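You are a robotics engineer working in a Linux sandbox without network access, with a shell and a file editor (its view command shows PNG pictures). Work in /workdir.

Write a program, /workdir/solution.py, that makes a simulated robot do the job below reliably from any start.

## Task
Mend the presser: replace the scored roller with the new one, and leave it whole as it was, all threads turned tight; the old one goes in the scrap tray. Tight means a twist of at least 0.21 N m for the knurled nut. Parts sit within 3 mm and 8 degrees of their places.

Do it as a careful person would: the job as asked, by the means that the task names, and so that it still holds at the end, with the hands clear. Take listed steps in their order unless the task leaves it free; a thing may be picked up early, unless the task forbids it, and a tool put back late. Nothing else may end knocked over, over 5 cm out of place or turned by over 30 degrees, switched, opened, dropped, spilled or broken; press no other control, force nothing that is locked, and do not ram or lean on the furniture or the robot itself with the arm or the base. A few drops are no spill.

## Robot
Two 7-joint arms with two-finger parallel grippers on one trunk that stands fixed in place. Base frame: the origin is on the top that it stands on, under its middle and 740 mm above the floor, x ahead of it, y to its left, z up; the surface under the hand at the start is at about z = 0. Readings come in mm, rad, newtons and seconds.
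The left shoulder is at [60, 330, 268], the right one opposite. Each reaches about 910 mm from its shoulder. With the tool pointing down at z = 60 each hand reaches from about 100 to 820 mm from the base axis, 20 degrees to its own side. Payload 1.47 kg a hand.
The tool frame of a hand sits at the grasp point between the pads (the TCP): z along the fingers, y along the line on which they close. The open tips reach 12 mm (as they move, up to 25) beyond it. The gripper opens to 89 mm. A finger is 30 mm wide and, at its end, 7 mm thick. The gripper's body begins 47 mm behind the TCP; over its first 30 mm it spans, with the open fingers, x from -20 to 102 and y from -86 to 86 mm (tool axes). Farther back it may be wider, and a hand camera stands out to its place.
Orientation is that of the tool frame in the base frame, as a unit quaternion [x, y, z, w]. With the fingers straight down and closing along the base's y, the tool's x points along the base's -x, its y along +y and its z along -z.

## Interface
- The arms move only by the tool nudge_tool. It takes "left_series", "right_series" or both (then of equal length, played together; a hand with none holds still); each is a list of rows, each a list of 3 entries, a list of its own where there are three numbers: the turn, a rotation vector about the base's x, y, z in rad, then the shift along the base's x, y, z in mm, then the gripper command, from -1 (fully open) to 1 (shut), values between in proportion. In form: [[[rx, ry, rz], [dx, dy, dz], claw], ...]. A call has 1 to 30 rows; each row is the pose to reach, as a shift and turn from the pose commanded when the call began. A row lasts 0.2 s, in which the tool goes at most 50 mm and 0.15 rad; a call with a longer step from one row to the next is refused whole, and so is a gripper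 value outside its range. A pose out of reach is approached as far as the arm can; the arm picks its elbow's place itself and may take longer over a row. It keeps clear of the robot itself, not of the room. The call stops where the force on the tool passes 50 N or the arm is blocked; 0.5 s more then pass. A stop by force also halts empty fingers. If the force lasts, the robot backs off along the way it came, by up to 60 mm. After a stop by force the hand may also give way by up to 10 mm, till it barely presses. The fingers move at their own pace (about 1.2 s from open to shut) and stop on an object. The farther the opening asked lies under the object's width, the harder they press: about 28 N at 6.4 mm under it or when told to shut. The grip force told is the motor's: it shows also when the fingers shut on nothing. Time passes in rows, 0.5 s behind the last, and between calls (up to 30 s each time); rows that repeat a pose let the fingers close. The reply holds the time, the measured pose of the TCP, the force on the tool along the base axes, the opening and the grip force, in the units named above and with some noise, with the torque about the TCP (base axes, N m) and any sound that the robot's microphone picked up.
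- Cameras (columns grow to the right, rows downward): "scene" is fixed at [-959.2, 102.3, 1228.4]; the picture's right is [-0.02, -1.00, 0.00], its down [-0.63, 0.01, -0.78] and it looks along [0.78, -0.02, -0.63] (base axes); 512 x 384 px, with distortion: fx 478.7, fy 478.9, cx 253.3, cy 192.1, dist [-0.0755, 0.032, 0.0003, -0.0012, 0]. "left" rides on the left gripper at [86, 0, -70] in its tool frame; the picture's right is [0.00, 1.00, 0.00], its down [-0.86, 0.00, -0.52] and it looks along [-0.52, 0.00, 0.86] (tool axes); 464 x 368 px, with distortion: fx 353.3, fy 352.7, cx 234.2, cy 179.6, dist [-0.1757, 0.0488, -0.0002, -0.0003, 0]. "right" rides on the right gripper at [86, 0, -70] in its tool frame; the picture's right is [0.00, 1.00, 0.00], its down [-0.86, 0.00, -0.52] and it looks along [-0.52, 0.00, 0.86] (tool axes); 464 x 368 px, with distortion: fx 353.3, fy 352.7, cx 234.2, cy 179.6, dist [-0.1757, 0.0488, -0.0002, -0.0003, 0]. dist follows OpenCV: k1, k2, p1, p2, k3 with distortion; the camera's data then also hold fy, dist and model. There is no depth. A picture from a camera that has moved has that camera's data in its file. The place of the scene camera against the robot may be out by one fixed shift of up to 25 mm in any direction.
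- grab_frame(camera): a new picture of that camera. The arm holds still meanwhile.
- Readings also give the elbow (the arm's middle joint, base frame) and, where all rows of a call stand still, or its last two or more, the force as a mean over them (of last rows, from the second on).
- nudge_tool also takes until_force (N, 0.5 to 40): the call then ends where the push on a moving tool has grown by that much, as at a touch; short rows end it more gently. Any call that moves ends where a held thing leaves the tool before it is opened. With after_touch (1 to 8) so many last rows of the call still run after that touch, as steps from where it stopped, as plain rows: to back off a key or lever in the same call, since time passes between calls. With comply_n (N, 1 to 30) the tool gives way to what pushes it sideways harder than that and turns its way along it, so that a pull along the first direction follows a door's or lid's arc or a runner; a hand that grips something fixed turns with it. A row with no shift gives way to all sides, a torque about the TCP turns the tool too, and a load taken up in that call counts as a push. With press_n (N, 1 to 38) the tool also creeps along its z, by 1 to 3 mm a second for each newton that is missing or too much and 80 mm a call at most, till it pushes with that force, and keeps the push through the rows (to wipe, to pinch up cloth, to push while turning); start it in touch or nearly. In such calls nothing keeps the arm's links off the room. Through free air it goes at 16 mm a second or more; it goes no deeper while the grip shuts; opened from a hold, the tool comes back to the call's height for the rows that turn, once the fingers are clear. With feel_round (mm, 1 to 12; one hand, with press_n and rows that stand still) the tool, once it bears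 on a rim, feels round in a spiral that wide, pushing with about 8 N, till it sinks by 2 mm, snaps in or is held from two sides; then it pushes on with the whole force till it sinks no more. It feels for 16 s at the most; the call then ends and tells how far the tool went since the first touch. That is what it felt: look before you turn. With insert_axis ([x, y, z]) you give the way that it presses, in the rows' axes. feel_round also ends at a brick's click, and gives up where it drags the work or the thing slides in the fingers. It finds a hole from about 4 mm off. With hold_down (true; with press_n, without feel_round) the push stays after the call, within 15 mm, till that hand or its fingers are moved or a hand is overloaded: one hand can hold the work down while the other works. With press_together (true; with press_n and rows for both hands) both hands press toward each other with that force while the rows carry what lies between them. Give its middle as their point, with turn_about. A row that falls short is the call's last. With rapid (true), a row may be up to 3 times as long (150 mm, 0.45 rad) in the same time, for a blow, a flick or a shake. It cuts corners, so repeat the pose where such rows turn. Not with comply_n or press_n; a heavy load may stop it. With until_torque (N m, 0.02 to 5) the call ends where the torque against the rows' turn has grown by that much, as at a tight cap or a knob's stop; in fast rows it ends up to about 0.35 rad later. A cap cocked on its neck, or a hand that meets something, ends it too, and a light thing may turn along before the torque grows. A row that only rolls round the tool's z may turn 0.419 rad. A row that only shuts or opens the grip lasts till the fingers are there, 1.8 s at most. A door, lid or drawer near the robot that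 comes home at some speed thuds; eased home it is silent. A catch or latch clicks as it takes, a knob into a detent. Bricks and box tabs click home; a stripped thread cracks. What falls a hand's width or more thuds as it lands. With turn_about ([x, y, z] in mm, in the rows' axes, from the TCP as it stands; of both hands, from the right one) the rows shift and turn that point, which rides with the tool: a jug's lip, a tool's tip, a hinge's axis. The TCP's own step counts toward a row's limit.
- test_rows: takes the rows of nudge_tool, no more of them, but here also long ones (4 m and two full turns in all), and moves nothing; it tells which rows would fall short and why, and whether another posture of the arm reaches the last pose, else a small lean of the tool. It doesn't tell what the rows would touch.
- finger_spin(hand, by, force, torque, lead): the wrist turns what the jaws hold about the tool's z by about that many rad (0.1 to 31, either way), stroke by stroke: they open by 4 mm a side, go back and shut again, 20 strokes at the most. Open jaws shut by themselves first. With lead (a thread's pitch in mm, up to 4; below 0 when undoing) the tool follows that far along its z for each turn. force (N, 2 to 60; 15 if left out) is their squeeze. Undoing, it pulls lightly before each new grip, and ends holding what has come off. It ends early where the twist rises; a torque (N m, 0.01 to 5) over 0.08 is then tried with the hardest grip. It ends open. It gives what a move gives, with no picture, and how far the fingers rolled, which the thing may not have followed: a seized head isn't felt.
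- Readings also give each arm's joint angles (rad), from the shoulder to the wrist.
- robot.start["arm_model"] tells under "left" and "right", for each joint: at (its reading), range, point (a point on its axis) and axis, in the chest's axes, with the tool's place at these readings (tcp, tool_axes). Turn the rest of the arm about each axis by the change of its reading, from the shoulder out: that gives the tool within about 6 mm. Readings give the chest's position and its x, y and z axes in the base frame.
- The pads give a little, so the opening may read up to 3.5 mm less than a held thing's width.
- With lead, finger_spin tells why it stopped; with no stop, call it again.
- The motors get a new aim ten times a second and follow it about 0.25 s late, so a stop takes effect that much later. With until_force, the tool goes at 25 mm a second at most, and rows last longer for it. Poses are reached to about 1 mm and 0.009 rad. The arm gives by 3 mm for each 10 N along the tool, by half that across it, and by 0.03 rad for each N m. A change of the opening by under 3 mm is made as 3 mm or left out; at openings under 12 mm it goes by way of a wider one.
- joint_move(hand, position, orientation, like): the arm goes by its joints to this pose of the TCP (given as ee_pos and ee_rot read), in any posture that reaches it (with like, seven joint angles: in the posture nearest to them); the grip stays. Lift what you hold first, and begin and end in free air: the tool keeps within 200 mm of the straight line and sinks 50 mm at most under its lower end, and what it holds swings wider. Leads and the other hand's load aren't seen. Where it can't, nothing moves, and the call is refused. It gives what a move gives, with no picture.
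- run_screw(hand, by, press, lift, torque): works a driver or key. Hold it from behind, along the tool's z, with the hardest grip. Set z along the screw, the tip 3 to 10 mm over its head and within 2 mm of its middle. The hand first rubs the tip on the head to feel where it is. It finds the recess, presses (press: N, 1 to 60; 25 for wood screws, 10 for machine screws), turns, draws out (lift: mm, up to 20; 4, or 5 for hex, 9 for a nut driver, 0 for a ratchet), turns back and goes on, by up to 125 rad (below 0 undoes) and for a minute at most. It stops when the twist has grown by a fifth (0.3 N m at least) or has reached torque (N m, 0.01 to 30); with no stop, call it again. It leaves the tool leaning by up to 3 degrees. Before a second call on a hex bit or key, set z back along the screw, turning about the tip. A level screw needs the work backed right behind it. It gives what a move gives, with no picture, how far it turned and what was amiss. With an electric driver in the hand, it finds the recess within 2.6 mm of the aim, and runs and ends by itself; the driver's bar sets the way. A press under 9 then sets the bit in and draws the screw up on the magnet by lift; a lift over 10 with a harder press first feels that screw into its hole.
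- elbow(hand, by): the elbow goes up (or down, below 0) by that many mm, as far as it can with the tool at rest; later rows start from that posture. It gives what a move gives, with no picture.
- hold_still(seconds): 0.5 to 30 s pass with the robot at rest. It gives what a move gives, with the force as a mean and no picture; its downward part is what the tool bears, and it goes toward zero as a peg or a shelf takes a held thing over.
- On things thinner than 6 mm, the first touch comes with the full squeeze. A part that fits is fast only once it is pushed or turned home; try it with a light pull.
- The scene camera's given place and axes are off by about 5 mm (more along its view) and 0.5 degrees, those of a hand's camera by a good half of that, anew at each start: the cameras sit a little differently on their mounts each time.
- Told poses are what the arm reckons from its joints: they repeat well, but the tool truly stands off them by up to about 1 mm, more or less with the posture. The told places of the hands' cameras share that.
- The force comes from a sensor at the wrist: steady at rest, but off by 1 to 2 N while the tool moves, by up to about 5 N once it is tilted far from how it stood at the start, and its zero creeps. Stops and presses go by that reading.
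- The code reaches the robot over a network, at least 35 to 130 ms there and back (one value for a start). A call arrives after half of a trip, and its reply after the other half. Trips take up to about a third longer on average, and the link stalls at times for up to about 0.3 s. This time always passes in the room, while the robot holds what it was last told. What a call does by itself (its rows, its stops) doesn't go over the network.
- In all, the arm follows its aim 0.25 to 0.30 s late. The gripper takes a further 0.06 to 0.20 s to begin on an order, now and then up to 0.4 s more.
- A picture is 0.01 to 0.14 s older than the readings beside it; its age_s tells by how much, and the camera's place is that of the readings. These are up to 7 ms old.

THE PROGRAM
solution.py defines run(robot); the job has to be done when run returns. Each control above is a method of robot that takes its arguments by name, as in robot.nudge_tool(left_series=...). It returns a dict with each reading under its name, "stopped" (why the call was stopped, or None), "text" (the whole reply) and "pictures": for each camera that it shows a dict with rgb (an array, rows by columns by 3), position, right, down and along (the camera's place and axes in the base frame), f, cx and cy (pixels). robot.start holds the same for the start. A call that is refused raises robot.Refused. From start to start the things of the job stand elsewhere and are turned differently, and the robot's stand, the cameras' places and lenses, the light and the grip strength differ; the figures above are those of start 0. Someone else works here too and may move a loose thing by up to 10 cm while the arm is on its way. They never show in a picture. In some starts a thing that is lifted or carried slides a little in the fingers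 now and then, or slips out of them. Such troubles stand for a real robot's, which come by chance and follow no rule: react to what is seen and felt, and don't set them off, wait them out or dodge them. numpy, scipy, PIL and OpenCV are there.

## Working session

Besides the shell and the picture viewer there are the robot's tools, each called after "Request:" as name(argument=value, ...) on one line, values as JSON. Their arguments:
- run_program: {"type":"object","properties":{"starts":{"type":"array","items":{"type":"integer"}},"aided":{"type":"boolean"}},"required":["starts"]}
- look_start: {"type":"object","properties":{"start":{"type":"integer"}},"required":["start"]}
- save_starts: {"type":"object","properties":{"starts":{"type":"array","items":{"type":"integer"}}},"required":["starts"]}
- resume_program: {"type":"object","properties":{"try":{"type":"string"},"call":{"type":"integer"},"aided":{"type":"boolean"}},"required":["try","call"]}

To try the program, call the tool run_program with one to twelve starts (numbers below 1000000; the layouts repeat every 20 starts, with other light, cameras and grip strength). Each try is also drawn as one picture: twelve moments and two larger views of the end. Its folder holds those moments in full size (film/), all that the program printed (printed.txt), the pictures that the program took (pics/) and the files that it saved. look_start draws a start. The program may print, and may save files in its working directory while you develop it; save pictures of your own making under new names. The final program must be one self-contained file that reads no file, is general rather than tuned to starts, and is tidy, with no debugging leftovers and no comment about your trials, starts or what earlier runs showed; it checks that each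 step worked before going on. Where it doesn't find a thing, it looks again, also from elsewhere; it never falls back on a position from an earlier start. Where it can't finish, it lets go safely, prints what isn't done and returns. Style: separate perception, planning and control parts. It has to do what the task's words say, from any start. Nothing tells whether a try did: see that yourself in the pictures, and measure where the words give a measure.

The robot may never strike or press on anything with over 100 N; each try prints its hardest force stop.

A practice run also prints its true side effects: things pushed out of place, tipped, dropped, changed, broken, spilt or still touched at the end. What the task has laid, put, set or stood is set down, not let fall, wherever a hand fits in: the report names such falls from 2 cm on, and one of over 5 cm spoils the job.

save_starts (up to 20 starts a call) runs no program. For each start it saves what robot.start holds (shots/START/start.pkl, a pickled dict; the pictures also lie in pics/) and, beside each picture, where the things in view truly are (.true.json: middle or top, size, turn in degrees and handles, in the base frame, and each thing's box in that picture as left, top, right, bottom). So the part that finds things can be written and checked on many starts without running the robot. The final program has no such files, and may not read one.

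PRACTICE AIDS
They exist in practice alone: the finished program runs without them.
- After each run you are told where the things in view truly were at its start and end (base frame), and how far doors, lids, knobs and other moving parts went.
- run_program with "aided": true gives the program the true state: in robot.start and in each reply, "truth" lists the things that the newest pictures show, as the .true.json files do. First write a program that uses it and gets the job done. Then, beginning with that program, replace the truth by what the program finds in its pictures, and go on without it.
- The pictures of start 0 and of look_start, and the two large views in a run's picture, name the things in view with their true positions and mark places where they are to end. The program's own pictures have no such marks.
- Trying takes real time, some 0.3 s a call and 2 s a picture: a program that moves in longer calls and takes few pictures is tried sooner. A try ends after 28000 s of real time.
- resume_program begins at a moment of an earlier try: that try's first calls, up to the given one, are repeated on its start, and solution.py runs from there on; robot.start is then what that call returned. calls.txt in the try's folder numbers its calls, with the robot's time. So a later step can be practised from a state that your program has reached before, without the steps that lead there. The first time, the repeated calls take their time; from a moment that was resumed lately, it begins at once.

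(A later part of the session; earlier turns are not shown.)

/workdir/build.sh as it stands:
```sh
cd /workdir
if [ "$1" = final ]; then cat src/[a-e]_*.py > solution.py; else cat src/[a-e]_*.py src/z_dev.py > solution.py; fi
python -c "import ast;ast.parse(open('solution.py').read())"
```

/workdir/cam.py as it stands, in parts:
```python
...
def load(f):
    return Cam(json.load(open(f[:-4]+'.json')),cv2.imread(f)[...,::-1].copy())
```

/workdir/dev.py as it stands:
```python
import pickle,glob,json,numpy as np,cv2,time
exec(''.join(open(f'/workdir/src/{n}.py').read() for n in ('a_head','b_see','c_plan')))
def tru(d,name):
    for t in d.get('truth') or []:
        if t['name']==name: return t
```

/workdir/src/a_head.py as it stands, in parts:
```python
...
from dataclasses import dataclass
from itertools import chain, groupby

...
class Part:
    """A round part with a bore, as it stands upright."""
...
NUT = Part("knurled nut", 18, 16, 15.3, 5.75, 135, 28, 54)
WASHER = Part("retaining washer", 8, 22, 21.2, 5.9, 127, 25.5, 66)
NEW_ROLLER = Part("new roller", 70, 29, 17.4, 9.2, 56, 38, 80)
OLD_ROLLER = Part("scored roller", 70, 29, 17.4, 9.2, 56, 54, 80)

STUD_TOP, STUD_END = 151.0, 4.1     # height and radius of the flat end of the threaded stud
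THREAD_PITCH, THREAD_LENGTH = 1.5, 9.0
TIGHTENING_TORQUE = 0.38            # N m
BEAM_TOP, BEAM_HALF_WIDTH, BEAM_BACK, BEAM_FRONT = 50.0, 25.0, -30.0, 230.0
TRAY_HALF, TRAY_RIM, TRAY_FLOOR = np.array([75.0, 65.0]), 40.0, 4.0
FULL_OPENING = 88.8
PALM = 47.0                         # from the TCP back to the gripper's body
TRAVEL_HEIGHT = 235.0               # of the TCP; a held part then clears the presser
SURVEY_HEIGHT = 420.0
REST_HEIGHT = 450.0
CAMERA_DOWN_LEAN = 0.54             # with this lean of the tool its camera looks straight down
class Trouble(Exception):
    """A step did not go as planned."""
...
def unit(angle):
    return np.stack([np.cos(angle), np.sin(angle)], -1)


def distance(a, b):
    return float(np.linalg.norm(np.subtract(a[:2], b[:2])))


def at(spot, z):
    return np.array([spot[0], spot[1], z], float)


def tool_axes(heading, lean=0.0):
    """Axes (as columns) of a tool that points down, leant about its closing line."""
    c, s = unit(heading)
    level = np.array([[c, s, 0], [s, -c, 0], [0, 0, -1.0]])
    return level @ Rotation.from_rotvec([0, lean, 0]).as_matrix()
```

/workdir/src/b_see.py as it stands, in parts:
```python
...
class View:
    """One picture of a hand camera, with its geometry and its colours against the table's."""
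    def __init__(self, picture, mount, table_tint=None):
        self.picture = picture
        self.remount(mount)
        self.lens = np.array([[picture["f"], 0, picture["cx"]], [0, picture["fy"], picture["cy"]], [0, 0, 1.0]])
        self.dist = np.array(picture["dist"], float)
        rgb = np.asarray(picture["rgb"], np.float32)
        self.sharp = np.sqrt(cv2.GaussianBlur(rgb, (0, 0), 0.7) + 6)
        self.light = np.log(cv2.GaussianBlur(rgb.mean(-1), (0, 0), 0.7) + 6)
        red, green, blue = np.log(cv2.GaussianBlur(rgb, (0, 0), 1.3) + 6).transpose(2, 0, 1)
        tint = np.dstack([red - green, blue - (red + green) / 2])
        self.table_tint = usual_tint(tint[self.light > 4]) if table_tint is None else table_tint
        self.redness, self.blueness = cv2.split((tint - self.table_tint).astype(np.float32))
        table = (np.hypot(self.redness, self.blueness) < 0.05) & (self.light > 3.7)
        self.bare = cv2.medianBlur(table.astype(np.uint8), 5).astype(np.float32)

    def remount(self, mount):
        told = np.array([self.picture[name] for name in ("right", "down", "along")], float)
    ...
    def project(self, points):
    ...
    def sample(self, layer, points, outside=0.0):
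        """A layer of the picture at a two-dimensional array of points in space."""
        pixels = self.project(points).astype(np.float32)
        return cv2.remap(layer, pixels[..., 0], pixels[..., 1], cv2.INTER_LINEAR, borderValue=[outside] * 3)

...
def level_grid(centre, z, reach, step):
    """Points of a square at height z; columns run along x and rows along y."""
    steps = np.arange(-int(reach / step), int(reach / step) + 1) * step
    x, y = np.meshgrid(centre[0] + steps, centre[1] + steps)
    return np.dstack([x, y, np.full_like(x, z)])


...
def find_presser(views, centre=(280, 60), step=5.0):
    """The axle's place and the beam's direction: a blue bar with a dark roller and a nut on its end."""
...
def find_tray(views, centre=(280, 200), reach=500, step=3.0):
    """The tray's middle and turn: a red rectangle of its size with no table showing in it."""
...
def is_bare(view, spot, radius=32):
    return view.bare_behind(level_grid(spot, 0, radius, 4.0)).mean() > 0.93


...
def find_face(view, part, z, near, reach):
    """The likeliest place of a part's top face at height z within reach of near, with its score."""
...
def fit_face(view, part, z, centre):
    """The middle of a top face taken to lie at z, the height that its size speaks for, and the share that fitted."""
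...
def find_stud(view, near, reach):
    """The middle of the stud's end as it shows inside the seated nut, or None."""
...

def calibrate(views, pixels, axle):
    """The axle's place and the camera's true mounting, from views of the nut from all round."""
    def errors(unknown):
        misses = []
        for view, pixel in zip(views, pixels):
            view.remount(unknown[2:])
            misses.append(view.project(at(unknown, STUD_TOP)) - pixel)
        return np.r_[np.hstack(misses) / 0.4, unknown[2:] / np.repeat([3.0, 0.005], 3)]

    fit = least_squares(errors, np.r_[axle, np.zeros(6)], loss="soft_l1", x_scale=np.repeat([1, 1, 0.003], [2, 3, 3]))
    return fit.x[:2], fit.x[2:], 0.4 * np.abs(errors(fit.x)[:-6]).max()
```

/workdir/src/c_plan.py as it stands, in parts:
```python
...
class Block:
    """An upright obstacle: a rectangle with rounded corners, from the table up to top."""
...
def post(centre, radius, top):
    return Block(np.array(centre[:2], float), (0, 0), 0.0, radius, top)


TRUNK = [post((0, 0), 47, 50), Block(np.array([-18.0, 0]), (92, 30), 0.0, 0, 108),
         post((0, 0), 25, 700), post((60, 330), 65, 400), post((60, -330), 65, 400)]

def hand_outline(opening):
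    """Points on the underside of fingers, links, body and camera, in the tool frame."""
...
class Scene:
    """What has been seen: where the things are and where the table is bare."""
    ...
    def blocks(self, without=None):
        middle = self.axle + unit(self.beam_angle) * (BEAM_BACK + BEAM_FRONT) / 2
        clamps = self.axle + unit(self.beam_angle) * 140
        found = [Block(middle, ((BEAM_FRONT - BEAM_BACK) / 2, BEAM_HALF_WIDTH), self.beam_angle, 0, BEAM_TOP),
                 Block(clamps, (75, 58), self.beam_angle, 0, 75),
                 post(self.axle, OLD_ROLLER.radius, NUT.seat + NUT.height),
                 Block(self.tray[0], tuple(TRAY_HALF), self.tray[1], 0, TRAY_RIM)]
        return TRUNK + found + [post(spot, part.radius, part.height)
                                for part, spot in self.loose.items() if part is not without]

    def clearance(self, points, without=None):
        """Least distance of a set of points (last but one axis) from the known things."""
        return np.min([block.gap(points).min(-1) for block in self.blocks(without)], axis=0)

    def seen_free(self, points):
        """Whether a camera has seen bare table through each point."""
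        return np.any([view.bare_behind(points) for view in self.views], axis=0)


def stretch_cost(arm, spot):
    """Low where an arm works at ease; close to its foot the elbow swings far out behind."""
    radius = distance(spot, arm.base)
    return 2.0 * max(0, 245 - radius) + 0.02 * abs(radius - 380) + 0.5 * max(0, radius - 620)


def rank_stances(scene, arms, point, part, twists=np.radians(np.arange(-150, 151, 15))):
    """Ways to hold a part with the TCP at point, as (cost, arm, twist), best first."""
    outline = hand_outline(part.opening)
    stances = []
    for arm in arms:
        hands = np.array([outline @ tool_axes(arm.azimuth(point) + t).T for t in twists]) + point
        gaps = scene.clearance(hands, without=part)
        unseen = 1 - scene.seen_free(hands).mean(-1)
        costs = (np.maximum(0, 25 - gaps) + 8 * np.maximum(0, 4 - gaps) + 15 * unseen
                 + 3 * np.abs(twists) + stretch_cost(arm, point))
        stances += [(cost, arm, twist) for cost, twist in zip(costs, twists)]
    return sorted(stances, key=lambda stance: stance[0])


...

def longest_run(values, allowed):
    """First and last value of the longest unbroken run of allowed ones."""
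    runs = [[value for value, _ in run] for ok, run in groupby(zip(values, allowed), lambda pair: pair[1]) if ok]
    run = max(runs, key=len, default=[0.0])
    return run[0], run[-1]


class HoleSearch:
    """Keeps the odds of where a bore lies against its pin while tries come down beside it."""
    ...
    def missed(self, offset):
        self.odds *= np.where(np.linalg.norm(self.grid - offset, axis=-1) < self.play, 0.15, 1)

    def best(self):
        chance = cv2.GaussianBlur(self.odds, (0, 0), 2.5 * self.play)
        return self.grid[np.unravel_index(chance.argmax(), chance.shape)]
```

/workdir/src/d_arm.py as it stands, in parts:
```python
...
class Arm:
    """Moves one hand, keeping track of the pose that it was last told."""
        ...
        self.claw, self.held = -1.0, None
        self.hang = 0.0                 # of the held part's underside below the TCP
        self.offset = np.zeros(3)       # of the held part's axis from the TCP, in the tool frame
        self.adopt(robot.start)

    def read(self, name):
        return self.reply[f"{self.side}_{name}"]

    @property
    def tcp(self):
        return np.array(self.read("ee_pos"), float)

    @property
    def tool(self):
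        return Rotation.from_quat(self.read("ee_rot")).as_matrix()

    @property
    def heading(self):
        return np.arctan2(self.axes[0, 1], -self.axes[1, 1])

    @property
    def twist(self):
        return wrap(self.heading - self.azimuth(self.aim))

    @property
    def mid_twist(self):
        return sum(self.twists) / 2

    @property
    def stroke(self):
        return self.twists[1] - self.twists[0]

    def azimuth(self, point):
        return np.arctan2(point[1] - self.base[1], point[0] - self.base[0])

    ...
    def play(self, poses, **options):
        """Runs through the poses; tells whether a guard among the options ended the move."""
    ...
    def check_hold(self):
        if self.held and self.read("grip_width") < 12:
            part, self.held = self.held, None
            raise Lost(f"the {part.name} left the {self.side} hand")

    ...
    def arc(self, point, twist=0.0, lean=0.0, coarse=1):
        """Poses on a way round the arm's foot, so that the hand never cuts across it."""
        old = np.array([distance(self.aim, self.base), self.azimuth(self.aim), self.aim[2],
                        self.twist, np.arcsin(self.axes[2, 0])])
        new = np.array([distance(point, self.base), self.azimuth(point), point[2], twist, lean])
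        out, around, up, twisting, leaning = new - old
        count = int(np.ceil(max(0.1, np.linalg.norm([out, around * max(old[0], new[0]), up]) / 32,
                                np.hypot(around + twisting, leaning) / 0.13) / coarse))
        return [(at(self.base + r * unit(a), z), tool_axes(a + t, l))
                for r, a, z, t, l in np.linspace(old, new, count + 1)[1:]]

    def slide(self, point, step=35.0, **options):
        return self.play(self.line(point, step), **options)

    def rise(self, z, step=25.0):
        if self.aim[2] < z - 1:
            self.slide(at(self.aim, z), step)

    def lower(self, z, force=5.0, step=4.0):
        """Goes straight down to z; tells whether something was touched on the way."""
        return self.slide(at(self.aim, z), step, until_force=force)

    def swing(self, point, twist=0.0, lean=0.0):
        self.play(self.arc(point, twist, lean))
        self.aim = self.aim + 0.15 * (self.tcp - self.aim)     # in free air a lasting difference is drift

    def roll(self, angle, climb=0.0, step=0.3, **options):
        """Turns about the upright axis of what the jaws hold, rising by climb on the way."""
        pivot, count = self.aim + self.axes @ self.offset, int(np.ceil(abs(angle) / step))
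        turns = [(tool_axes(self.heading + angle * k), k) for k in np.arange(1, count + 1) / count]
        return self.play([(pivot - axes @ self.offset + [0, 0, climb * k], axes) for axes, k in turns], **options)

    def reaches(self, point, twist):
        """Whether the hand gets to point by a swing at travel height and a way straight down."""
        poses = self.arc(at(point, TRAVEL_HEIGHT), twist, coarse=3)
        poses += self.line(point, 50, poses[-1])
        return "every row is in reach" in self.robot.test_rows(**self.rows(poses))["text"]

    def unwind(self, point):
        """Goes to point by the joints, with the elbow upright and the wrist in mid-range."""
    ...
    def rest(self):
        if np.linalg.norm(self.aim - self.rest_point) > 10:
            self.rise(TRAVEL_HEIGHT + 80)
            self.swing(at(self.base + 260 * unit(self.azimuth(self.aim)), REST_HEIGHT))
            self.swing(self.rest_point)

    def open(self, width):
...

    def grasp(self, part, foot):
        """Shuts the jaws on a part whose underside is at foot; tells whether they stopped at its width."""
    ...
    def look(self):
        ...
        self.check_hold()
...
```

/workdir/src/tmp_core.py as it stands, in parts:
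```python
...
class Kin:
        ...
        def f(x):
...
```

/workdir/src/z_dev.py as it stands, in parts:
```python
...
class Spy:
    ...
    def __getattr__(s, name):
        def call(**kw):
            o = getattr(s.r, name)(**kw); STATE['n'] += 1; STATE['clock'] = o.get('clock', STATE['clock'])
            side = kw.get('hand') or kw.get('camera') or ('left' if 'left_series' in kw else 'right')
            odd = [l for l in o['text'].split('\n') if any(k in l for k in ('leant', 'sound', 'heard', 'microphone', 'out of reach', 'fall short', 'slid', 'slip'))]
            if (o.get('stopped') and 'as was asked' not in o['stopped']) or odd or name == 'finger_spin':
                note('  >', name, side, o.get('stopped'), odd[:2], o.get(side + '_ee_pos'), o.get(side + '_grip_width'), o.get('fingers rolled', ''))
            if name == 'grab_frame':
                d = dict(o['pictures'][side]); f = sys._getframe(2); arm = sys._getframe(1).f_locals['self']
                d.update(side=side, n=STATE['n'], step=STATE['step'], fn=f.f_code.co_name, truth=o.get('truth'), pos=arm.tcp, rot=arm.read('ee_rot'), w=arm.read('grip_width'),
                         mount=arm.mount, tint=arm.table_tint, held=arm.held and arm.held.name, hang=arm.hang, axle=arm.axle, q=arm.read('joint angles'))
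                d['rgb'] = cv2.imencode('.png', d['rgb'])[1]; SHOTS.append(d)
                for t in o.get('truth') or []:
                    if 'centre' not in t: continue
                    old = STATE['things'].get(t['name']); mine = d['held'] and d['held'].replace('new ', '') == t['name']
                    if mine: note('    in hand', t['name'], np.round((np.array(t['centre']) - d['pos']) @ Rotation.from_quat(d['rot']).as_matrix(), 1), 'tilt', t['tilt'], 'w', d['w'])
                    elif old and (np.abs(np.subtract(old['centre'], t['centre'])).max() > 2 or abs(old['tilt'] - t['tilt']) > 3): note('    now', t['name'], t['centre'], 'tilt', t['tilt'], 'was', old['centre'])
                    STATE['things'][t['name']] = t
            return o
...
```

Request:
resume_program(try="runs/016_start23", call=348, aided=true)

```text
start 23: the program ran to its end; ended at 693 s after 40 calls; force stops 0; side effects: none; picture: runs/017_start23/film.png
truly, at the start (base frame, mm): roller middle [39.0, -100.0, 35.0], turned 76.0 degrees; retaining washer middle [188.0, 10.0, 131.0], turned -135.0 degrees; knurled nut middle [188.0, 10.0, 144.0], turned -135.0 degrees; scored roller middle [188.0, 10.0, 91.0], turned -135.0 degrees; scrap top [249.0, 219.0, 4.0], turned -143.0 degrees; scrap tray middle [249.0, 219.0, 20.0], turned -143.0 degrees; leaflet middle [589.0, 151.0, 133.0], turned -155.0 degrees
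truly, at the end (base frame, mm): roller middle [188.0, 10.0, 91.0], turned 74.0 degrees; retaining washer middle [188.0, 10.0, 131.0], turned -135.0 degrees; knurled nut middle [188.0, 10.0, 144.0], turned -132.0 degrees; scored roller middle [250.0, 218.0, 39.0], turned -113.0 degrees; scrap top [249.0, 219.0, 4.0], turned -143.0 degrees; scrap tray middle [249.0, 219.0, 20.0], turned -143.0 degrees; leaflet middle [589.0, 151.0, 133.0], turned -155.0 degrees
start head -20.4 meas -20.1 nut -129.0 tz -0.1 w 30.4 28.2 
open head -20.4 meas -20.0 nut -129.0 tz 0.0 w 48.0 0.1 
back head 83.7 meas 84.2 nut -129.0 tz 0.0 w 48.0 0.0 
grasp head 83.7 meas 84.4 nut -129.0 tz 0.04 w 30.8 27.6 
turn head 80.2 meas 81.5 nut -129.0 tz 0.48 w 31.2 28.2 
turn head 76.8 meas 77.9 nut -130.0 tz 0.43 w 31.6 27.7 
turn head 73.4 meas 74.7 nut -130.0 tz 0.31 w 31.6 27.6 
turn head 69.9 meas 70.9 nut -130.0 tz 0.31 w 32.0 28.4 
turn head 66.5 meas 67.6 nut -130.0 tz 0.24 w 32.0 28.0 
turn head 63.1 meas 64.0 nut -130.0 tz 0.19 w 32.0 28.0 
turn head 59.6 meas 60.7 nut -130.0 tz 0.17 w 31.6 27.6 
turn head 56.2 meas 56.9 nut -130.0 tz 0.06 w 31.2 27.9 
turn head 52.7 meas 53.3 nut -130.0 tz 0.03 w 30.8 27.7 
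turn head 49.3 meas 50.4 nut -130.0 tz 0.39 w 30.4 28.2 
turn head 45.9 meas 47.4 nut -131.0 tz 0.65 w 30.4 27.8 
open head 45.9 meas 46.2 nut -131.0 tz 0.0 w 48.0 0.1 
back head 83.7 meas 84.3 nut -131.0 tz 0.0 w 48.0 0.1 
grasp head 83.7 meas 84.2 nut -131.0 tz 0.25 w 30.4 28.0 
turn head 80.2 meas 82.0 nut -132.0 tz 0.53 w 30.8 28.1 
end head 80.2 meas 80.8 nut -132.0 tz 0.0 w 53.8 0.0
```

```bash
cd /workdir && grep -rhoE "[^.;:]*left the[^.;]*" runs/*/printed.txt runs/*/log.txt 2>/dev/null | sort | uniq -c | head; grep -rhiE "sound|thud|microphone" runs/*/printed.txt runs/*/log.txt | cut -c1-300 | head -5
cat > /tmp/top.py <<'E'
exec(open('/workdir/dev.py').read())
def side_pts(view, axle):
    toward=np.arctan2(*(view.position[:2]-axle)[::-1])
    return np.array([[at(axle+r*unit(toward+a),z) for a in np.linspace(-1.1,1.1,11)] for r,z in ((28,66),(28,74),(26,84),(24,94))])
for r in ('016_start21','016_start23','016_start27','016_start32'):
    S=pickle.load(open(f'runs/{r}/shots.pkl','rb'))
    for d in S:
        if d['axle'] is None and d['fn']!='sight_axle': continue
        ax=d['axle'] if d['axle'] is not None else np.array(tru(d,'knurled nut')['centre'][:2])
        if distance(d['pos'],ax)>8 or d['pos'][2]<195 or d['pos'][2]>240: continue
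        d['rgb']=cv2.imdecode(d['rgb'],1); v=View(d,d['mount'],d['tint'])
        P=side_pts(v,ax)
        print(r[-2:],d['n'],d['fn'],int(d['pos'][2]),d['held'],'nut %.2f %.2f washer %.2f'%(find_face(v,NUT,153,ax,3)[1],find_face(v,NUT,162,ax,3)[1],find_face(v,WASHER,135,ax,3)[1]),'blue %.2f light %.2f'%((v.sample(v.blueness,P)>0.6).mean(),np.median(v.sample(v.light,P))))
E
python /tmp/top.py
```

```text
      1  the held thing left the tool
      1  the knurled nut left the right hand
grip clock: 216.2 | left_ee_pos: [207.1, 185.0, 208.9] | left_ee_rot: [0.027, 1.0, 0.001, 0.0] | left_wrist_force: [0.2, 0.0, 0.0] | left_mean force: [0.13, 0.07, -0.19] | left_ft_torque: [0.0, 0.02, 0.0] | left_grip_width: 60.5 | left_grip_force: 0.0 | left_joint angles: [-0.278, -1.41, 0.705, 2.76
21 52 sight_axle 215 None nut 0.89 0.25 washer 0.00 blue 0.00 light 3.99
21 55 sight_axle 215 None nut 0.96 0.32 washer 0.00 blue 0.00 light 3.93
21 67 sight_axle 215 None nut 0.88 0.29 washer 0.00 blue 0.00 light 3.70
21 77 sight_axle 215 None nut 0.98 0.25 washer 0.00 blue 0.00 light 3.94
21 80 sight_axle 215 None nut 0.96 0.08 washer 0.00 blue 0.00 light 3.71
21 92 sight_axle 215 None nut 0.91 0.24 washer 0.00 blue 0.00 light 4.04
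23 52 sight_axle 214 None nut 0.89 0.21 washer 0.00 blue 0.00 light 3.86
23 55 sight_axle 214 None nut 0.91 0.31 washer 0.00 blue 0.00 light 3.76
23 67 sight_axle 214 None nut 0.87 0.31 washer 0.00 blue 0.00 light 3.39
23 77 sight_axle 214 None nut 0.97 0.52 washer 0.00 blue 0.11 light 3.87
23 80 sight_axle 215 None nut 0.99 0.55 washer 0.00 blue 0.00 light 3.38
23 92 sight_axle 214 None nut 0.90 0.56 washer 0.00 blue 0.05 light 3.94
23 232 fit_roller 234 new roller nut 0.00 0.00 washer 0.26 blue 0.50 light 4.25
23 242 fit_roller 200 None nut 0.00 0.00 washer 0.19 blue 0.00 light 4.80
23 277 fit_washer 199 None nut 0.00 0.00 washer 0.80 blue 0.00 light 4.97
23 360 tighten_nut 200 None nut 0.94 0.24 washer 0.00 blue 0.00 light 4.86
27 52 sight_axle 215 None nut 0.92 0.23 washer 0.00 blue 0.00 light 4.01
27 55 sight_axle 215 None nut 0.96 0.30 washer 0.00 blue 0.00 light 4.06
27 67 sight_axle 214 None nut 0.90 0.21 washer 0.00 blue 0.00 light 3.55
27 77 sight_axle 214 None nut 0.97 0.27 washer 0.00 blue 0.00 light 3.94
27 80 sight_axle 215 None nut 0.96 0.09 washer 0.00 blue 0.00 light 3.65
27 92 sight_axle 215 None nut 0.91 0.25 washer 0.00 blue 0.00 light 4.16
32 52 sight_axle 215 None nut 0.80 0.19 washer 0.00 blue 0.00 light 4.16
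32 55 sight_axle 215 None nut 0.88 0.29 washer 0.00 blue 0.00 light 4.11
32 67 sight_axle 214 None nut 0.90 0.23 washer 0.00 blue 0.00 light 3.67
32 191 fit_roller 234 new roller nut 0.00 0.00 washer 0.14 blue 0.73 light 4.46
32 201 fit_roller 201 None nut 0.00 0.00 washer 0.16 blue 0.00 light 5.24
32 238 fit_washer 199 None nut 0.00 0.00 washer 0.79 blue 0.00 light 5.23
32 333 tighten_nut 200 None nut 0.87 0.27 washer 0.00 blue 0.00 light 5.21
```

```bash
cd /workdir && cp -r src src_016 && rm src/tmp_core.py && python - <<'E'
import re
def sub(path, old, new):
    s=open(path).read(); assert s.count(old)==1,(path,old,s.count(old)); open(path,'w').write(s.replace(old,new))
A,B,C,D='src/a_head.py','src/b_see.py','src/c_plan.py','src/d_arm.py'
sub(A,'OLD_ROLLER = Part("scored roller", 70, 29, 17.4, 9.2, 56, 54, 80)','OLD_ROLLER = Part("scored roller", 70, 29, 17.4, 9.2, 56, 51, 80)')
sub(A,'TIGHTENING_TORQUE = 0.38            # N m','TORQUE_AIM, TORQUE_LEAST = 0.36, 0.27   # N m; both leave a margin over what counts as tight')
sub(A,'PALM = 47.0                         # from the TCP back to the gripper\'s body','PALM, WRIST = 47.0, 247.0           # from the TCP back to the gripper\'s body and to the wrist')
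sub(B,'''        self.bare = cv2.medianBlur(table.astype(np.uint8), 5).astype(np.float32)
''','''        self.bare = cv2.medianBlur(table.astype(np.uint8), 5).astype(np.float32)
        self.shade = np.median(self.light[table] if table.any() else self.light) - self.light
''')
sub(B,'''def calibrate(''','''def topmost_part(view, axle, beam_angle):
    """The uppermost part on the axle, or None where the axle is bare."""
    for part, lift in ((NUT, 0), (NUT, THREAD_LENGTH / 2), (NUT, THREAD_LENGTH), (WASHER, 0)):
        if find_face(view, part, part.seat + part.height + lift, axle, 3)[1] > 0.5:
            return part
    beam = level_grid(axle, BEAM_TOP, 60, 2.0)
    along, across = ((beam[..., :2] - axle) @ unit(beam_angle + turn) for turn in (0, np.pi / 2))
    passing = beam + (view.position - beam) * 20 / (view.position[2] - BEAM_TOP)
    behind_roller = ((along > BEAM_BACK + 2) & (np.abs(across) < BEAM_HALF_WIDTH - 2) & (np.hypot(along, across) > 23)
                     & (np.linalg.norm(passing[..., :2] - axle, axis=-1) < NEW_ROLLER.radius - 3))
    note("   top", behind_roller.sum(), (view.sample(view.blueness, beam)[behind_roller] > 0.6).mean(), np.median(view.sample(view.shade, beam)[behind_roller]))
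    if (view.sample(view.blueness, beam)[behind_roller] > 0.6).mean() > 0.25:
        return None
    return OLD_ROLLER if np.median(view.sample(view.shade, beam)[behind_roller]) > 0.6 else NEW_ROLLER


def tray_holds_roller(view, tray):
    """Whether something dark and of a roller's size shows inside the tray."""
    centre, yaw = tray
    grid = level_grid(centre, 0.75 * TRAY_RIM, 100, 2.0)
    inside = (np.abs((grid[..., :2] - centre) @ unit(np.array([yaw, yaw + np.pi / 2])).T) < TRAY_HALF - 5).all(-1)
    dark = (view.sample(view.redness, grid) < 0.12) & (view.sample(view.shade, grid) > 0.6)
    note("   dark", (dark & inside).sum() * 4)
    return (dark & inside).sum() * 2.0 ** 2 > 1400


def calibrate(''')
s=open(C).read()
a=s.index('def rank_stances'); b=s.index('def longest_run')
s=s[:a]+'''def rank_stances(scene, arms, point, part, leans, twists=np.radians(np.arange(-150, 151, 15))):
    """Ways to hold a part with the TCP at point, as (cost, arm, twist, lean), best first."""
    outline = hand_outline(part.opening)
    stances = []
    for arm, lean in product(arms, leans):
        tools = np.array([tool_axes(arm.azimuth(point) + twist, lean) for twist in twists])
        hands = outline @ tools.transpose(0, 2, 1) + point
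        gaps = scene.clearance(hands, without=part)
        unseen = 1 - scene.seen_free(hands).mean(-1)
        stretch = np.array([stretch_cost(arm, wrist) for wrist in point - WRIST * tools[:, :, 2]])
        costs = (np.maximum(0, 25 - gaps) + 8 * np.maximum(0, 4 - gaps) + 15 * unseen + 3 * np.abs(twists)
                 + stretch + 100 * abs(lean) + 30 * (arm.axle is None))
        stances += [(costs[k], arm, twists[k], lean) for k in np.flatnonzero((gaps > -5) & (stretch < 40))]
    return sorted(stances, key=lambda stance: stance[0])


def rank_parking(scene, arm, worker, part):
    """Bare spots for arm to lay a part on and for worker to take it from, as (cost, spot, twist), best first."""
    steps = np.arange(-280, 281, 20.0)
    spots = scene.axle + np.stack(np.meshgrid(steps, steps), -1).reshape(-1, 2)
    patch = np.concatenate([r * unit(np.arange(12) * np.pi / 6) for r in (10, 28, 45)])
    patches = np.insert(spots[:, None] + patch, 2, 0, axis=-1)
    usable = (scene.seen_free(patches).mean(-1) > 0.95) & (scene.clearance(patches, part) > 15)
    places = []
    for spot in spots[usable]:
        if stretch_cost(worker, spot) < 10:
            crowding = (sum(max(0, 130 - distance(spot, other)) for other in scene.loose.values())
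                        + sum(max(0, 300 - distance(spot, foot.centre)) for foot in ARM_FEET))
            stances = rank_stances(scene, [arm], at(spot, part.grip), part, [arm.lean], np.radians([-90, -45, 0, 45, 90]))
            places += [(cost + 0.2 * crowding + 0.06 * distance(spot, scene.axle), spot, twist)
                       for cost, _, twist, _ in stances[:1]]
    return sorted(places, key=lambda place: place[0])


'''+s[b:]
s=s.replace('''TRUNK = [post((0, 0), 47, 50), Block(np.array([-18.0, 0]), (92, 30), 0.0, 0, 108),
         post((0, 0), 25, 700), post((60, 330), 65, 400), post((60, -330), 65, 400)]''','''ARM_FEET = [post((60, 330), 65, 400), post((60, -330), 65, 400)]
TRUNK = [post((0, 0), 47, 50), Block(np.array([-18.0, 0]), (92, 30), 0.0, 0, 108), post((0, 0), 25, 700)]''').replace('return TRUNK + found + [post(spot, part.radius, part.height)\n                                for part, spot in self.loose.items() if part is not without]','loose = [post(spot, part.radius, part.height) for part, spot in self.loose.items() if part is not without]\n        return ARM_FEET + TRUNK + found + loose')
open(C,'w').write(s)
sub(A,'from itertools import chain, groupby','from itertools import chain, groupby, product')
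sub(D,'''    @property
    def mid_twist''','''    @property
    def lean(self):
        return np.arcsin(self.axes[2, 0])

    @property
    def mid_twist''')
sub(D,'''        old = np.array([distance(self.aim, self.base), self.azimuth(self.aim), self.aim[2],
                        self.twist, np.arcsin(self.axes[2, 0])])''','''        old = np.array([distance(self.aim, self.base), self.azimuth(self.aim), self.aim[2], self.twist, self.lean])''')
sub(D,'''    def reaches(self, point, twist):''','''    def reaches(self, point, twist, lean=0.0):''')
sub(D,'twist, coarse=3)','twist, lean, coarse=3)')
sub(D,'''        if self.held and self.read("grip_width") < 12:''','''        if self.held and (self.read("grip_width") < 18 or "left the tool" in (self.reply["stopped"] or "")):''')
E
cat > src/e_job.py <<'E'


# ======================================================================================
# Control: the job
# ======================================================================================

STATIONS = [("left", (340, 400)), ("left", (250, 150)), ("right", (330, 20)), ("right", (190, -110))]
MORE_STATIONS = [("right", (330, -200)), ("right", (480, 0)), ("left", (480, 250)), ("left", (200, 560))]
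TWISTS = np.linspace(-2.1, 2.1, 13)
LEANS = (0.0, -0.3, 0.35)
ATTEMPTS = 4


class Job:
    """The steps of the job. Each one may be begun again after a mishap."""

    def __init__(self, robot):
        self.robot = robot
        self.hands = {side: Arm(robot, side) for side in ("left", "right")}
        self.arms = list(self.hands.values())
        self.workers = []               # the arms that can work at the axle, the best one first
        self.scene = Scene()

    def steps(self):
        return [("finding the presser, the tray and the new roller", self.get_ready),
                ("taking off the nut", self.remove_nut),
                ("taking off the washer", self.remove_washer),
                ("putting the scored roller in the scrap tray", self.scrap_old_roller),
                ("fitting the new roller", self.fit_roller),
                ("refitting the washer", self.fit_washer),
                ("refitting and tightening the nut", self.fit_nut)]

    def attempt(self, step):
        """Does a step, clearing up and beginning it again when it goes wrong; tells whether it got done."""
        for _ in range(ATTEMPTS):
            try:
                step()
                return True
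            except (Trouble, self.robot.Refused) as trouble:
                note("TROUBLE", trouble)
                print(f"Trouble: {trouble}.")
                self.for_each_arm(self.empty_hand)
        return False

    def for_each_arm(self, action):
        for arm in self.arms:
            try:
                action(arm)
            except (Trouble, self.robot.Refused) as trouble:
                note("TROUBLE", trouble)
                print(f"Trouble: {trouble}.")

    def empty_hand(self, arm):
        """Leaves a held part on the axle if it is caught there, else lays it down; ends high and open."""
        arm.reply = self.robot.hold_still(seconds=2)
        if arm.held and arm.read("grip_width") > 18:
            if arm.aim[2] > TRAVEL_HEIGHT - 1 or not arm.slide(at(arm.aim, TRAVEL_HEIGHT), 5, until_force=12):
                self.park(arm)
        if arm.claw == 1:
            arm.open(max(NUT.opening, arm.read("grip_width") + 20))
        arm.rise(TRAVEL_HEIGHT)

    # ---- looking ---------------------------------------------------------------------

    def use(self, arm):
        for other in self.arms:
            if other is not arm:
                other.rest()
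        return arm

    def worker(self):
        """The working arm that is already out, else the best one."""
        return self.use(min(self.workers, key=lambda arm: arm.resting))

    def overviews(self, stations):
        """Yields a picture from high above each station."""
        for side, spot in stations:
            arm = self.use(self.hands[side])
            arm.rise(TRAVEL_HEIGHT + 80)
            arm.swing(at(spot, SURVEY_HEIGHT), lean=CAMERA_DOWN_LEAN)
            yield arm.look()

    def get_ready(self):
        scene = self.scene
        for arm in self.arms:
            arm.rise(REST_HEIGHT)
            arm.unwind(arm.rest_point)
        scene.views = []
        for stations in (STATIONS, MORE_STATIONS):
            scene.views += self.overviews(stations)
            presser, scene.tray = find_presser(scene.views), find_tray(scene.views)
            if presser and scene.tray:
                break
        else:
            raise Trouble("the presser or the tray was not found")
        scene.axle, scene.beam_angle = presser
        self.search(NEW_ROLLER, scene.views)
        for arm in self.arms:
            self.use(arm).rest()
            arm.twists = longest_run(TWISTS, [arm.reaches(at(scene.axle, NUT.seat + NUT.grip), t) for t in TWISTS])
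            note("twists", arm.side, arm.twists)
        self.workers = sorted((arm for arm in self.arms if arm.stroke > 1.3),
                              key=lambda arm: (arm.stroke < 3, stretch_cost(arm, scene.axle)))
        if not self.workers:
            raise Trouble("no hand gets to the nut")
        for arm in reversed(self.workers):
            self.sight_axle(self.use(arm))

    def sight_axle(self, arm):
        """Looks at the stud from all round, which gives its place and the camera's mounting."""
        views, pixels, spot = [], [], self.scene.axle
        (low, high), middle = arm.twists, arm.mid_twist
        for z, twist in ((300, middle), (215, middle), (215, high), (185, high), (185, middle), (185, low), (215, low)):
            arm.swing(at(spot, z), twist)
            view = arm.look()
            stud = find_stud(view, spot, 18)
            if stud is not None:
                views.append(view)
                pixels.append(view.project(at(stud, STUD_TOP)))
                spot = stud if len(views) == 1 else spot
        arm.rise(TRAVEL_HEIGHT)
        if len(views) < 4:
            raise Trouble("the nut was not seen on the presser")
        arm.axle, arm.mount, miss = calibrate(views, pixels, spot)
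        note('cal', arm.side, len(views), arm.axle, arm.mount[:3], np.degrees(arm.mount[3:]), miss)
        self.scene.axle = arm.axle

    def search(self, part, views=()):
        """Finds a part that stands on the table, in the given pictures or else in new ones."""
        for view in chain(views, self.overviews(STATIONS + MORE_STATIONS)):
            spot, score = find_face(view, part, part.height, view.position, 330)
            if score > 0.7:
                self.scene.loose[part] = spot
                return
        raise Trouble(f"the {part.name} was not found")

    def topmost(self, *expected):
        """The uppermost part on the axle; looks from other sides when it is none of those expected."""
        arm = self.worker()
        arm.rise(TRAVEL_HEIGHT)
        for twist in (arm.mid_twist, arm.mid_twist + 0.4 * arm.stroke, arm.mid_twist - 0.4 * arm.stroke):
            arm.swing(at(arm.axle, TRAVEL_HEIGHT), twist)
            part = topmost_part(arm.look(), arm.axle, self.scene.beam_angle)
            note("topmost", part and part.name)
            if part in expected:
                return part
        raise Trouble(f"the axle shows {'the ' + part.name if part else 'no part'} uppermost")

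    def sight_tray(self, arm):
        """Looks down at the tray, following it if it has been moved; gives the last picture."""
        for _ in range(4):
            centre = self.scene.tray[0]
            _, twist, lean = self.stance(at(centre, 70), OLD_ROLLER, [arm])
            arm.rise(330)
            arm.swing(at(centre + 25 * unit(arm.azimuth(centre) + twist), 330), twist, lean)
            view = arm.look()
            tray = find_tray([view], centre, 250) or find_tray(list(self.overviews(STATIONS)))
            if tray is None:
                break
            self.scene.tray = tray
            if distance(tray[0], centre) < 20 and distance(tray[0], arm.aim) < 50:
                return view
        raise Trouble("the tray was not found")

    # ---- taking and laying down ------------------------------------------------------

    def stance(self, point, part, arms):
        """The arm, twist and lean best suited to hold a part at point, among those that get there."""
        for _, arm, twist, lean in rank_stances(self.scene, arms, point, part, LEANS):
            self.use(arm).rise(TRAVEL_HEIGHT)
            if arm.reaches(point, twist, lean):
                note("stance", part.name, arm.side, twist, lean, _, point)
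                return arm, twist, lean
        raise Trouble(f"no hand gets to where the {part.name} is needed")

    def pick_up(self, part):
        """Takes a part from the table, following it if it has been moved; gives the arm that holds it."""
        for _ in range(6):
            if part not in self.scene.loose:
                self.search(part)
            arm, twist, lean = self.stance(at(self.scene.loose[part], part.grip), part, self.arms)
            arm.open(part.opening)
            arm.swing(at(self.scene.loose[part], TRAVEL_HEIGHT), twist, lean)
            if self.close_in(arm, part) and arm.grasp(part, at(self.scene.loose[part], 0)):
                del self.scene.loose[part]
                arm.rise(part.grip + 30, 10)
                arm.rise(TRAVEL_HEIGHT)
                return arm
            arm.open(part.opening)
            arm.rise(TRAVEL_HEIGHT)
        raise Trouble(f"the {part.name} could not be picked up")

    def fetch(self, part):
        """Gives a working arm that holds the part from straight above, by way of a better spot if need be."""
        for _ in range(3):
            arm = self.pick_up(part)
            if arm in self.workers and abs(arm.lean) < 0.1:
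                return arm
            self.park(arm)
        raise Trouble(f"the {part.name} could not be taken from straight above")

    def close_in(self, arm, part):
        """Comes down round a part in stages, looking before each; tells whether it got there."""
        for z, leeway in ((part.height + 60, 20), (part.height + 18, 8), (part.grip, 4)):
            expected = self.scene.loose.pop(part)
            view = arm.look()
            spot, score = find_face(view, part, part.height, expected, 130)
            note("see", part.name, score, spot - expected)
            if score < 0.6:
                if arm.aim[2] < TRAVEL_HEIGHT - 20:
                    self.scene.loose[part] = expected
                return False
            spot = self.scene.loose[part] = fit_face(view, part, part.height, spot)[0]
            if distance(spot, expected) > leeway:
                return False
            arm.slide(at(spot, arm.aim[2]))
            if arm.lower(z, step=5):
                return False
        return True

    def set_down(self, arm, level):
        """Lowers the held part till it stands on that level and lets go; tells whether it did."""
        part, rest = arm.held, level + arm.hang
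        touched = arm.lower(rest + 12, 6, 5) or arm.lower(rest - 6, 4, 2)
        note("down", part.name, touched, arm.tcp[2] - rest)
        if not touched or arm.tcp[2] > rest + (28 if part.height > 50 else 12):
            arm.rise(TRAVEL_HEIGHT)
            return False
        arm.open(part.opening)
        arm.rise(level + part.height + 40, 15)
        arm.rise(TRAVEL_HEIGHT)
        return True

    def park(self, arm):
        """Lays the held part on a bare spot of the table."""
        part, lean, tried = arm.held, arm.lean, []
        for _, spot, twist in rank_parking(self.scene, arm, self.workers[0], part):
            if all(distance(spot, other) > 50 for other in tried):
                tried.append(spot)
                if arm.reaches(at(spot, arm.hang), twist, lean):
                    arm.swing(at(spot, TRAVEL_HEIGHT), twist, lean)
                    if is_bare(arm.look(), spot) and self.set_down(arm, 0):
                        self.scene.loose[part] = spot
                        return
        raise Trouble(f"no place was found for the {part.name}")

    def lift_off(self, arm, part):
        """Takes the topmost loose part off the axle."""
        arm.open(part.opening)
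        arm.swing(at(arm.axle, TRAVEL_HEIGHT), arm.mid_twist)
        arm.slide(at(arm.axle, 190))
        if arm.lower(part.seat + part.grip) and arm.tcp[2] > part.seat + part.grip + 4:
            raise Trouble(f"the hand met something above the {part.name}")
        if not arm.grasp(part, at(arm.axle, part.seat)):
            raise Trouble(f"the {part.name} is not between the jaws")
        if arm.slide(at(arm.aim, STUD_TOP + arm.hang + 6), 4, until_force=20):
            raise Trouble(f"the {part.name} stuck on the axle")
        arm.rise(TRAVEL_HEIGHT)

    # ---- taking the presser apart ----------------------------------------------------

    def approach_nut(self, twist):
        arm = self.use(self.workers[0])
        arm.open(NUT.opening)
        arm.swing(at(arm.axle, TRAVEL_HEIGHT), twist)
        arm.slide(at(arm.axle, 195))
        if arm.lower(NUT.seat + NUT.grip):
            raise Trouble("the hand met something above the nut")

    def regrip_nut(self, arm, underside, twist):
        """Opens, turns back to that twist and takes the nut on the stud anew."""
        arm.open(NUT.opening - 6)
        arm.swing(at(arm.axle, underside + NUT.grip), twist)
        if not arm.grasp(NUT, at(arm.axle, underside)):
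            raise Trouble("the nut is not between the jaws")
        arm.offset = np.zeros(3)

    def nut_holds(self, arm):
        """Pulls lightly at the nut; tells whether the thread kept it."""
        before = arm.aim
        holds = arm.slide(before + [0, 0, 9], 1.5, until_force=6)
        if holds:
            arm.slide(before)
        return holds

    def unscrew_nut(self, arm):
        self.approach_nut(arm.twists[0])
        underside = NUT.seat
        for _ in range(int(2.5 * THREAD_LENGTH / arm.climb)):
            self.regrip_nut(arm, underside, arm.twists[0])
            arm.roll(arm.stroke, arm.climb + 0.5, 0.2)
            underside = min(underside + arm.climb, NUT.seat + THREAD_LENGTH)
            if underside > NUT.seat + THREAD_LENGTH - 3 and not self.nut_holds(arm):
                note("undone", underside)
                arm.rise(TRAVEL_HEIGHT, 10)
                return
        raise Trouble("the nut did not come off")

    def remove_nut(self):
        if self.topmost(NUT, WASHER) is NUT:
            self.unscrew_nut(self.workers[0])
            self.park(self.workers[0])
            self.topmost(WASHER)

    def remove_washer(self):
        if self.topmost(WASHER, OLD_ROLLER) is WASHER:
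            arm = self.use(self.workers[0])
            self.lift_off(arm, WASHER)
            self.park(arm)
            self.topmost(OLD_ROLLER)

    def scrap_old_roller(self):
        on_axle = self.topmost(OLD_ROLLER, None) is OLD_ROLLER
        arm = self.stance(at(self.scene.tray[0], 70), OLD_ROLLER, self.workers)[0]
        if on_axle:
            self.lift_off(arm, OLD_ROLLER)
        elif tray_holds_roller(self.sight_tray(arm), self.scene.tray):
            return
        else:
            arm = self.fetch(OLD_ROLLER)
        for _ in range(4):
            self.sight_tray(arm)
            arm.slide(at(self.scene.tray[0], 150))
            if self.set_down(arm, TRAY_FLOOR):
                break
        if arm.held or not tray_holds_roller(self.sight_tray(arm), self.scene.tray):
            raise Trouble("the scored roller is not in the tray")

    # ---- putting it together ---------------------------------------------------------

    def measure_hold(self, arm):
        """Reads from a picture where the held washer's or nut's bore lies against the TCP."""
        part, view = arm.held, arm.look()
        z = arm.tcp[2] - arm.hang + part.height
        spot, score = find_face(view, part, z, arm.tcp, 15)
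        spot, height, share = fit_face(view, part, z, spot)
        note("hold", score, height - z, share, (at(spot, z) - arm.tcp) @ arm.tool, arm.hang)
        if score > 0.5 and share > 0.4:
            arm.offset = (at(spot, z) - arm.tcp) @ arm.tool * [1, 1, 0]

    def bore_offset(self, arm):
        return (arm.tcp + arm.tool @ arm.offset)[:2] - arm.axle

    def hover(self, arm, shift, underside):
        """Holds the part's bore that far beside the axle and lowers its underside to that height."""
        arm.slide(at(arm.axle + shift - (arm.axes @ arm.offset)[:2], arm.aim[2]))
        return arm.lower(underside + arm.hang, 4, 5)

    def leave_on_axle(self, arm):
        arm.open(arm.held.opening)
        arm.rise(200, 15)
        arm.rise(TRAVEL_HEIGHT)

    def fit_roller(self):
        if self.topmost(None, NEW_ROLLER) is NEW_ROLLER:
            return
        arm = self.fetch(NEW_ROLLER)
        arm.swing(at(arm.axle, TRAVEL_HEIGHT), arm.mid_twist)
        search = HoleSearch(1.2, 1.0)
        for _ in range(20):
            touched = self.hover(arm, search.best(), STUD_TOP + 5) or arm.lower(NEW_ROLLER.seat + arm.hang - 2, 4, 3)
            note("roller", touched, arm.underside, self.bore_offset(arm), arm.tcp)
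            if arm.underside < 115:
                break
            search.missed(self.bore_offset(arm))
            arm.rise(max(arm.aim[2], STUD_TOP + arm.hang) + 8)
        else:
            raise Trouble("the new roller did not go onto the axle")
        if arm.tcp[2] + PALM > STUD_TOP + 2:
            arm.lower(NEW_ROLLER.seat + arm.hang - 2, 9, 2)
            note("pushed", arm.underside)
        arm.slide(arm.aim + [0, 0, 1.5])
        self.leave_on_axle(arm)
        self.topmost(NEW_ROLLER)

    def fit_washer(self):
        if self.topmost(NEW_ROLLER, WASHER) is WASHER:
            return
        arm = self.fetch(WASHER)
        arm.swing(at(arm.axle, TRAVEL_HEIGHT), arm.mid_twist)
        self.hover(arm, 0, STUD_TOP + 12)
        search = HoleSearch(0.6, 0.4)
        for _ in range(20):
            self.measure_hold(arm)
            self.hover(arm, search.best(), STUD_TOP + 3)
            touched = arm.lower(WASHER.seat + arm.hang - 3, 3, 1.5)
            note("washer", touched, arm.underside, self.bore_offset(arm))
            if arm.underside < STUD_TOP - 10:
                break
            search.missed(self.bore_offset(arm))
            arm.rise(arm.aim[2] + 5)
        else:
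            raise Trouble("the washer did not go onto the stud")
        self.leave_on_axle(arm)
        self.topmost(WASHER)

    def start_nut(self, arm):
        """Sets the held nut on the stud and turns it till the thread has caught."""
        mouth = NUT.seat + THREAD_LENGTH
        arm.swing(at(arm.axle, TRAVEL_HEIGHT), arm.twists[1])
        for _ in range(6):
            arm.swing(at(arm.axle, arm.aim[2]), arm.twists[1])
            self.hover(arm, 0, STUD_TOP + 12)
            self.measure_hold(arm)
            self.hover(arm, 0, STUD_TOP + 3)
            touched = arm.lower(mouth + arm.hang - 3, 3, 1)
            note("nut", touched, arm.underside, self.bore_offset(arm))
            if arm.underside > mouth + 2.5:
                arm.play([(arm.aim, arm.axes)] * 3, press_n=8, feel_round=4)
                note("felt", arm.underside, self.bore_offset(arm), arm.reply["stopped"])
            arm.roll(-arm.stroke, 0, 0.15, press_n=4)
            note("turned", arm.underside, self.bore_offset(arm), arm.read("wrist_force"), arm.read("ft_torque"))
            if self.nut_holds(arm):
                return
            arm.rise(STUD_TOP + 20 + arm.hang)
        raise Trouble("the nut did not catch on its thread")

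    def screw_nut_down(self, arm, underside):
        """Turns the nut on, stroke by stroke, till it meets the washer."""
        for _ in range(int(2 * THREAD_LENGTH / arm.climb)):
            self.regrip_nut(arm, underside, arm.twists[1])
            drop = min(arm.climb, underside - NUT.seat)
            underside -= drop
            snug = arm.roll(-arm.stroke, -drop, 0.14 if underside > NUT.seat + 0.5 else 0.08, until_torque=0.18)
            if snug:
                note("snug", underside, arm.twist, arm.read("ft_torque"))
                return
        raise Trouble("the nut did not meet the washer")

    def tighten_nut(self, arm):
        """Turns on in small steps, reading the twist after each; gives the greatest twist."""
        arm.open(NUT.opening - 6)
        idle, greatest = arm.read("ft_torque")[2], 0.0
        self.regrip_nut(arm, NUT.seat, arm.twists[1])
        for k in range(int(min(arm.stroke, 1.6) / 0.03)):
            arm.roll(-0.03)
            greatest = max(greatest, arm.read("ft_torque")[2] - idle)
            if greatest > TORQUE_AIM:
                break
        note("tight", greatest, idle, k)
        return greatest

    def fit_nut(self):
        if self.topmost(WASHER, NUT) is NUT:
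            arm, underside = self.workers[0], NUT.seat
            self.approach_nut(arm.twists[1])
            self.regrip_nut(arm, underside, arm.twists[1])
            arm.roll(-arm.stroke, 0, 0.08, press_n=4, until_torque=0.18)
        else:
            arm = self.fetch(NUT)
            self.start_nut(arm)
            underside = NUT.seat + THREAD_LENGTH - arm.climb
        for _ in range(3):
            self.screw_nut_down(arm, underside)
            twist, underside = self.tighten_nut(arm), NUT.seat
            if twist > TORQUE_LEAST:
                break
        else:
            raise Trouble("the nut did not get tight")
        self.leave_on_axle(arm)
        if find_stud(arm.look(), arm.axle, 3) is None:
            self.topmost(NUT)
        print(f"The nut is tightened with {twist:.2f} N m.")


def run(robot):
    job = Job(robot)
    steps = job.steps()
    while steps:
        note("STEP", steps[0][0])
        if not job.attempt(steps[0][1]):
            print("Not done: " + "; ".join(name for name, _ in steps) + ".")
            break
        steps.pop(0)
    job.for_each_arm(Arm.rest)
E
python - <<'E'
def sub(path, old, new):
    s=open(path).read(); assert s.count(old)==1,(path,old,s.count(old)); open(path,'w').write(s.replace(old,new))
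D='/workdir/src/d_arm.py'
sub(D,'''    def azimuth(self, point):''','''    @property
    def climb(self):
        """How far the nut travels along its thread in one stroke."""
        return self.stroke * THREAD_PITCH / (2 * np.pi)

    @property
    def underside(self):
        return self.tcp[2] - self.hang

    @property
    def resting(self):
        return np.linalg.norm(self.aim - self.rest_point) < 10

    def azimuth(self, point):''')
sub(D,'if np.linalg.norm(self.aim - self.rest_point) > 10:','if not self.resting:')
Z='/workdir/src/z_dev.py'
sub(Z,"""            if (o.get('stopped') and""","""            if name == 'test_rows': odd = []; STATE['fails'] = STATE.get('fails', 0) + ('fall short' in o['text'])
            w = o.get(side + '_grip_width'); f = sys._getframe(1).f_locals.get('self')
            if w is not None and getattr(f, 'held', None) and STATE.get('w') and abs(w - STATE['w']) > (1.9 if f.held is NUT else 0.8): note('  ! width', STATE['w'], '->', w, f.held.name, o.get(side + '_ee_pos'), o['text'][-200:] if w < 18 else '')
            if w is not None: STATE['w'] = w if getattr(f, 'held', None) else None
            for k in o:
                if k not in STATE.setdefault('keys', set(s.start)) and not k.endswith('mean force'): STATE['keys'].add(k); note('  new key', k, str(o[k])[:100])
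                if 'sound' in k and o[k]: note('  SOUND', o[k])
            if (o.get('stopped') and""")
E
sh build.sh && sed -i 's/^exec/def note(*a): pass\nexec/' dev.py && cat > /tmp/t.py <<'E'
exec(open('/workdir/dev.py').read())
def note(*a): print(*a,end=' ')
for r in ('016_start21','016_start23','016_start27','016_start32'):
    S=pickle.load(open(f'runs/{r}/shots.pkl','rb'))
    V=[]
    for d in S:
        d['rgb']=cv2.imdecode(d['rgb'],1); v=View(d,d['mount'],d['tint']); V.append(v)
    ax,ba=find_presser(V[:4])
    for d,v in zip(S,V):
        if d['fn']=='scrap_old_roller' and d['pos'][2]>200:
            t=find_tray([v],d['pos'],250); print(r,d['n'],d['held'],tray_holds_roller(v,t))
        if d['axle'] is None or distance(d['pos'],d['axle'])>8 or d['pos'][2]<195: continue
        p=topmost_part(v,d['axle'],ba); print(r,d['n'],d['fn'],p and p.name)
E
python /tmp/t.py
```

```text
   dark 1560 016_start21 192 scored roller True
   dark 2748 016_start21 202 None True
   dark 624 016_start23 193 scored roller False
   dark 3072 016_start23 204 None True
   top 113 0.6371681415929203 0.7560923 016_start23 232 fit_roller None
   top 115 0.0 -0.17630719 016_start23 242 fit_roller new roller
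016_start23 277 fit_washer retaining washer
016_start23 360 tighten_nut knurled nut
   dark 592 016_start27 195 scored roller False
   dark 2868 016_start27 206 None True
   dark 208 016_start32 159 scored roller False
   dark 2724 016_start32 170 None True
   top 104 0.5480769230769231 0.6272131 016_start32 191 fit_roller None
   top 104 0.0 -0.17157023 016_start32 201 fit_roller new roller
016_start32 238 fit_washer retaining washer
016_start32 333 tighten_nut knurled nut
```

```bash
cd /workdir && python - <<'E'
def sub(path, old, new):
    s=open(path).read(); assert s.count(old)==1,(path,old,s.count(old)); open(path,'w').write(s.replace(old,new))
E_='/workdir/src/e_job.py'
sub('/workdir/src/b_see.py','> 1400','> 1600')
sub(E_,'''        if arm.held and arm.read("grip_width") > 18:
            if arm.aim[2] > TRAVEL_HEIGHT - 1 or not arm.slide(at(arm.aim, TRAVEL_HEIGHT), 5, until_force=12):
                self.park(arm)
''','''        if arm.held and arm.read("grip_width") > 18:
            if arm.aim[2] > TRAVEL_HEIGHT - 1 or not arm.slide(at(arm.aim, TRAVEL_HEIGHT), 5, until_force=12):
                try:
                    self.park(arm)
                except Trouble:
                    if arm.held:
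                        arm.lower(arm.hang - 3)
''')
E
sh build.sh
```

```text
(no output)
```

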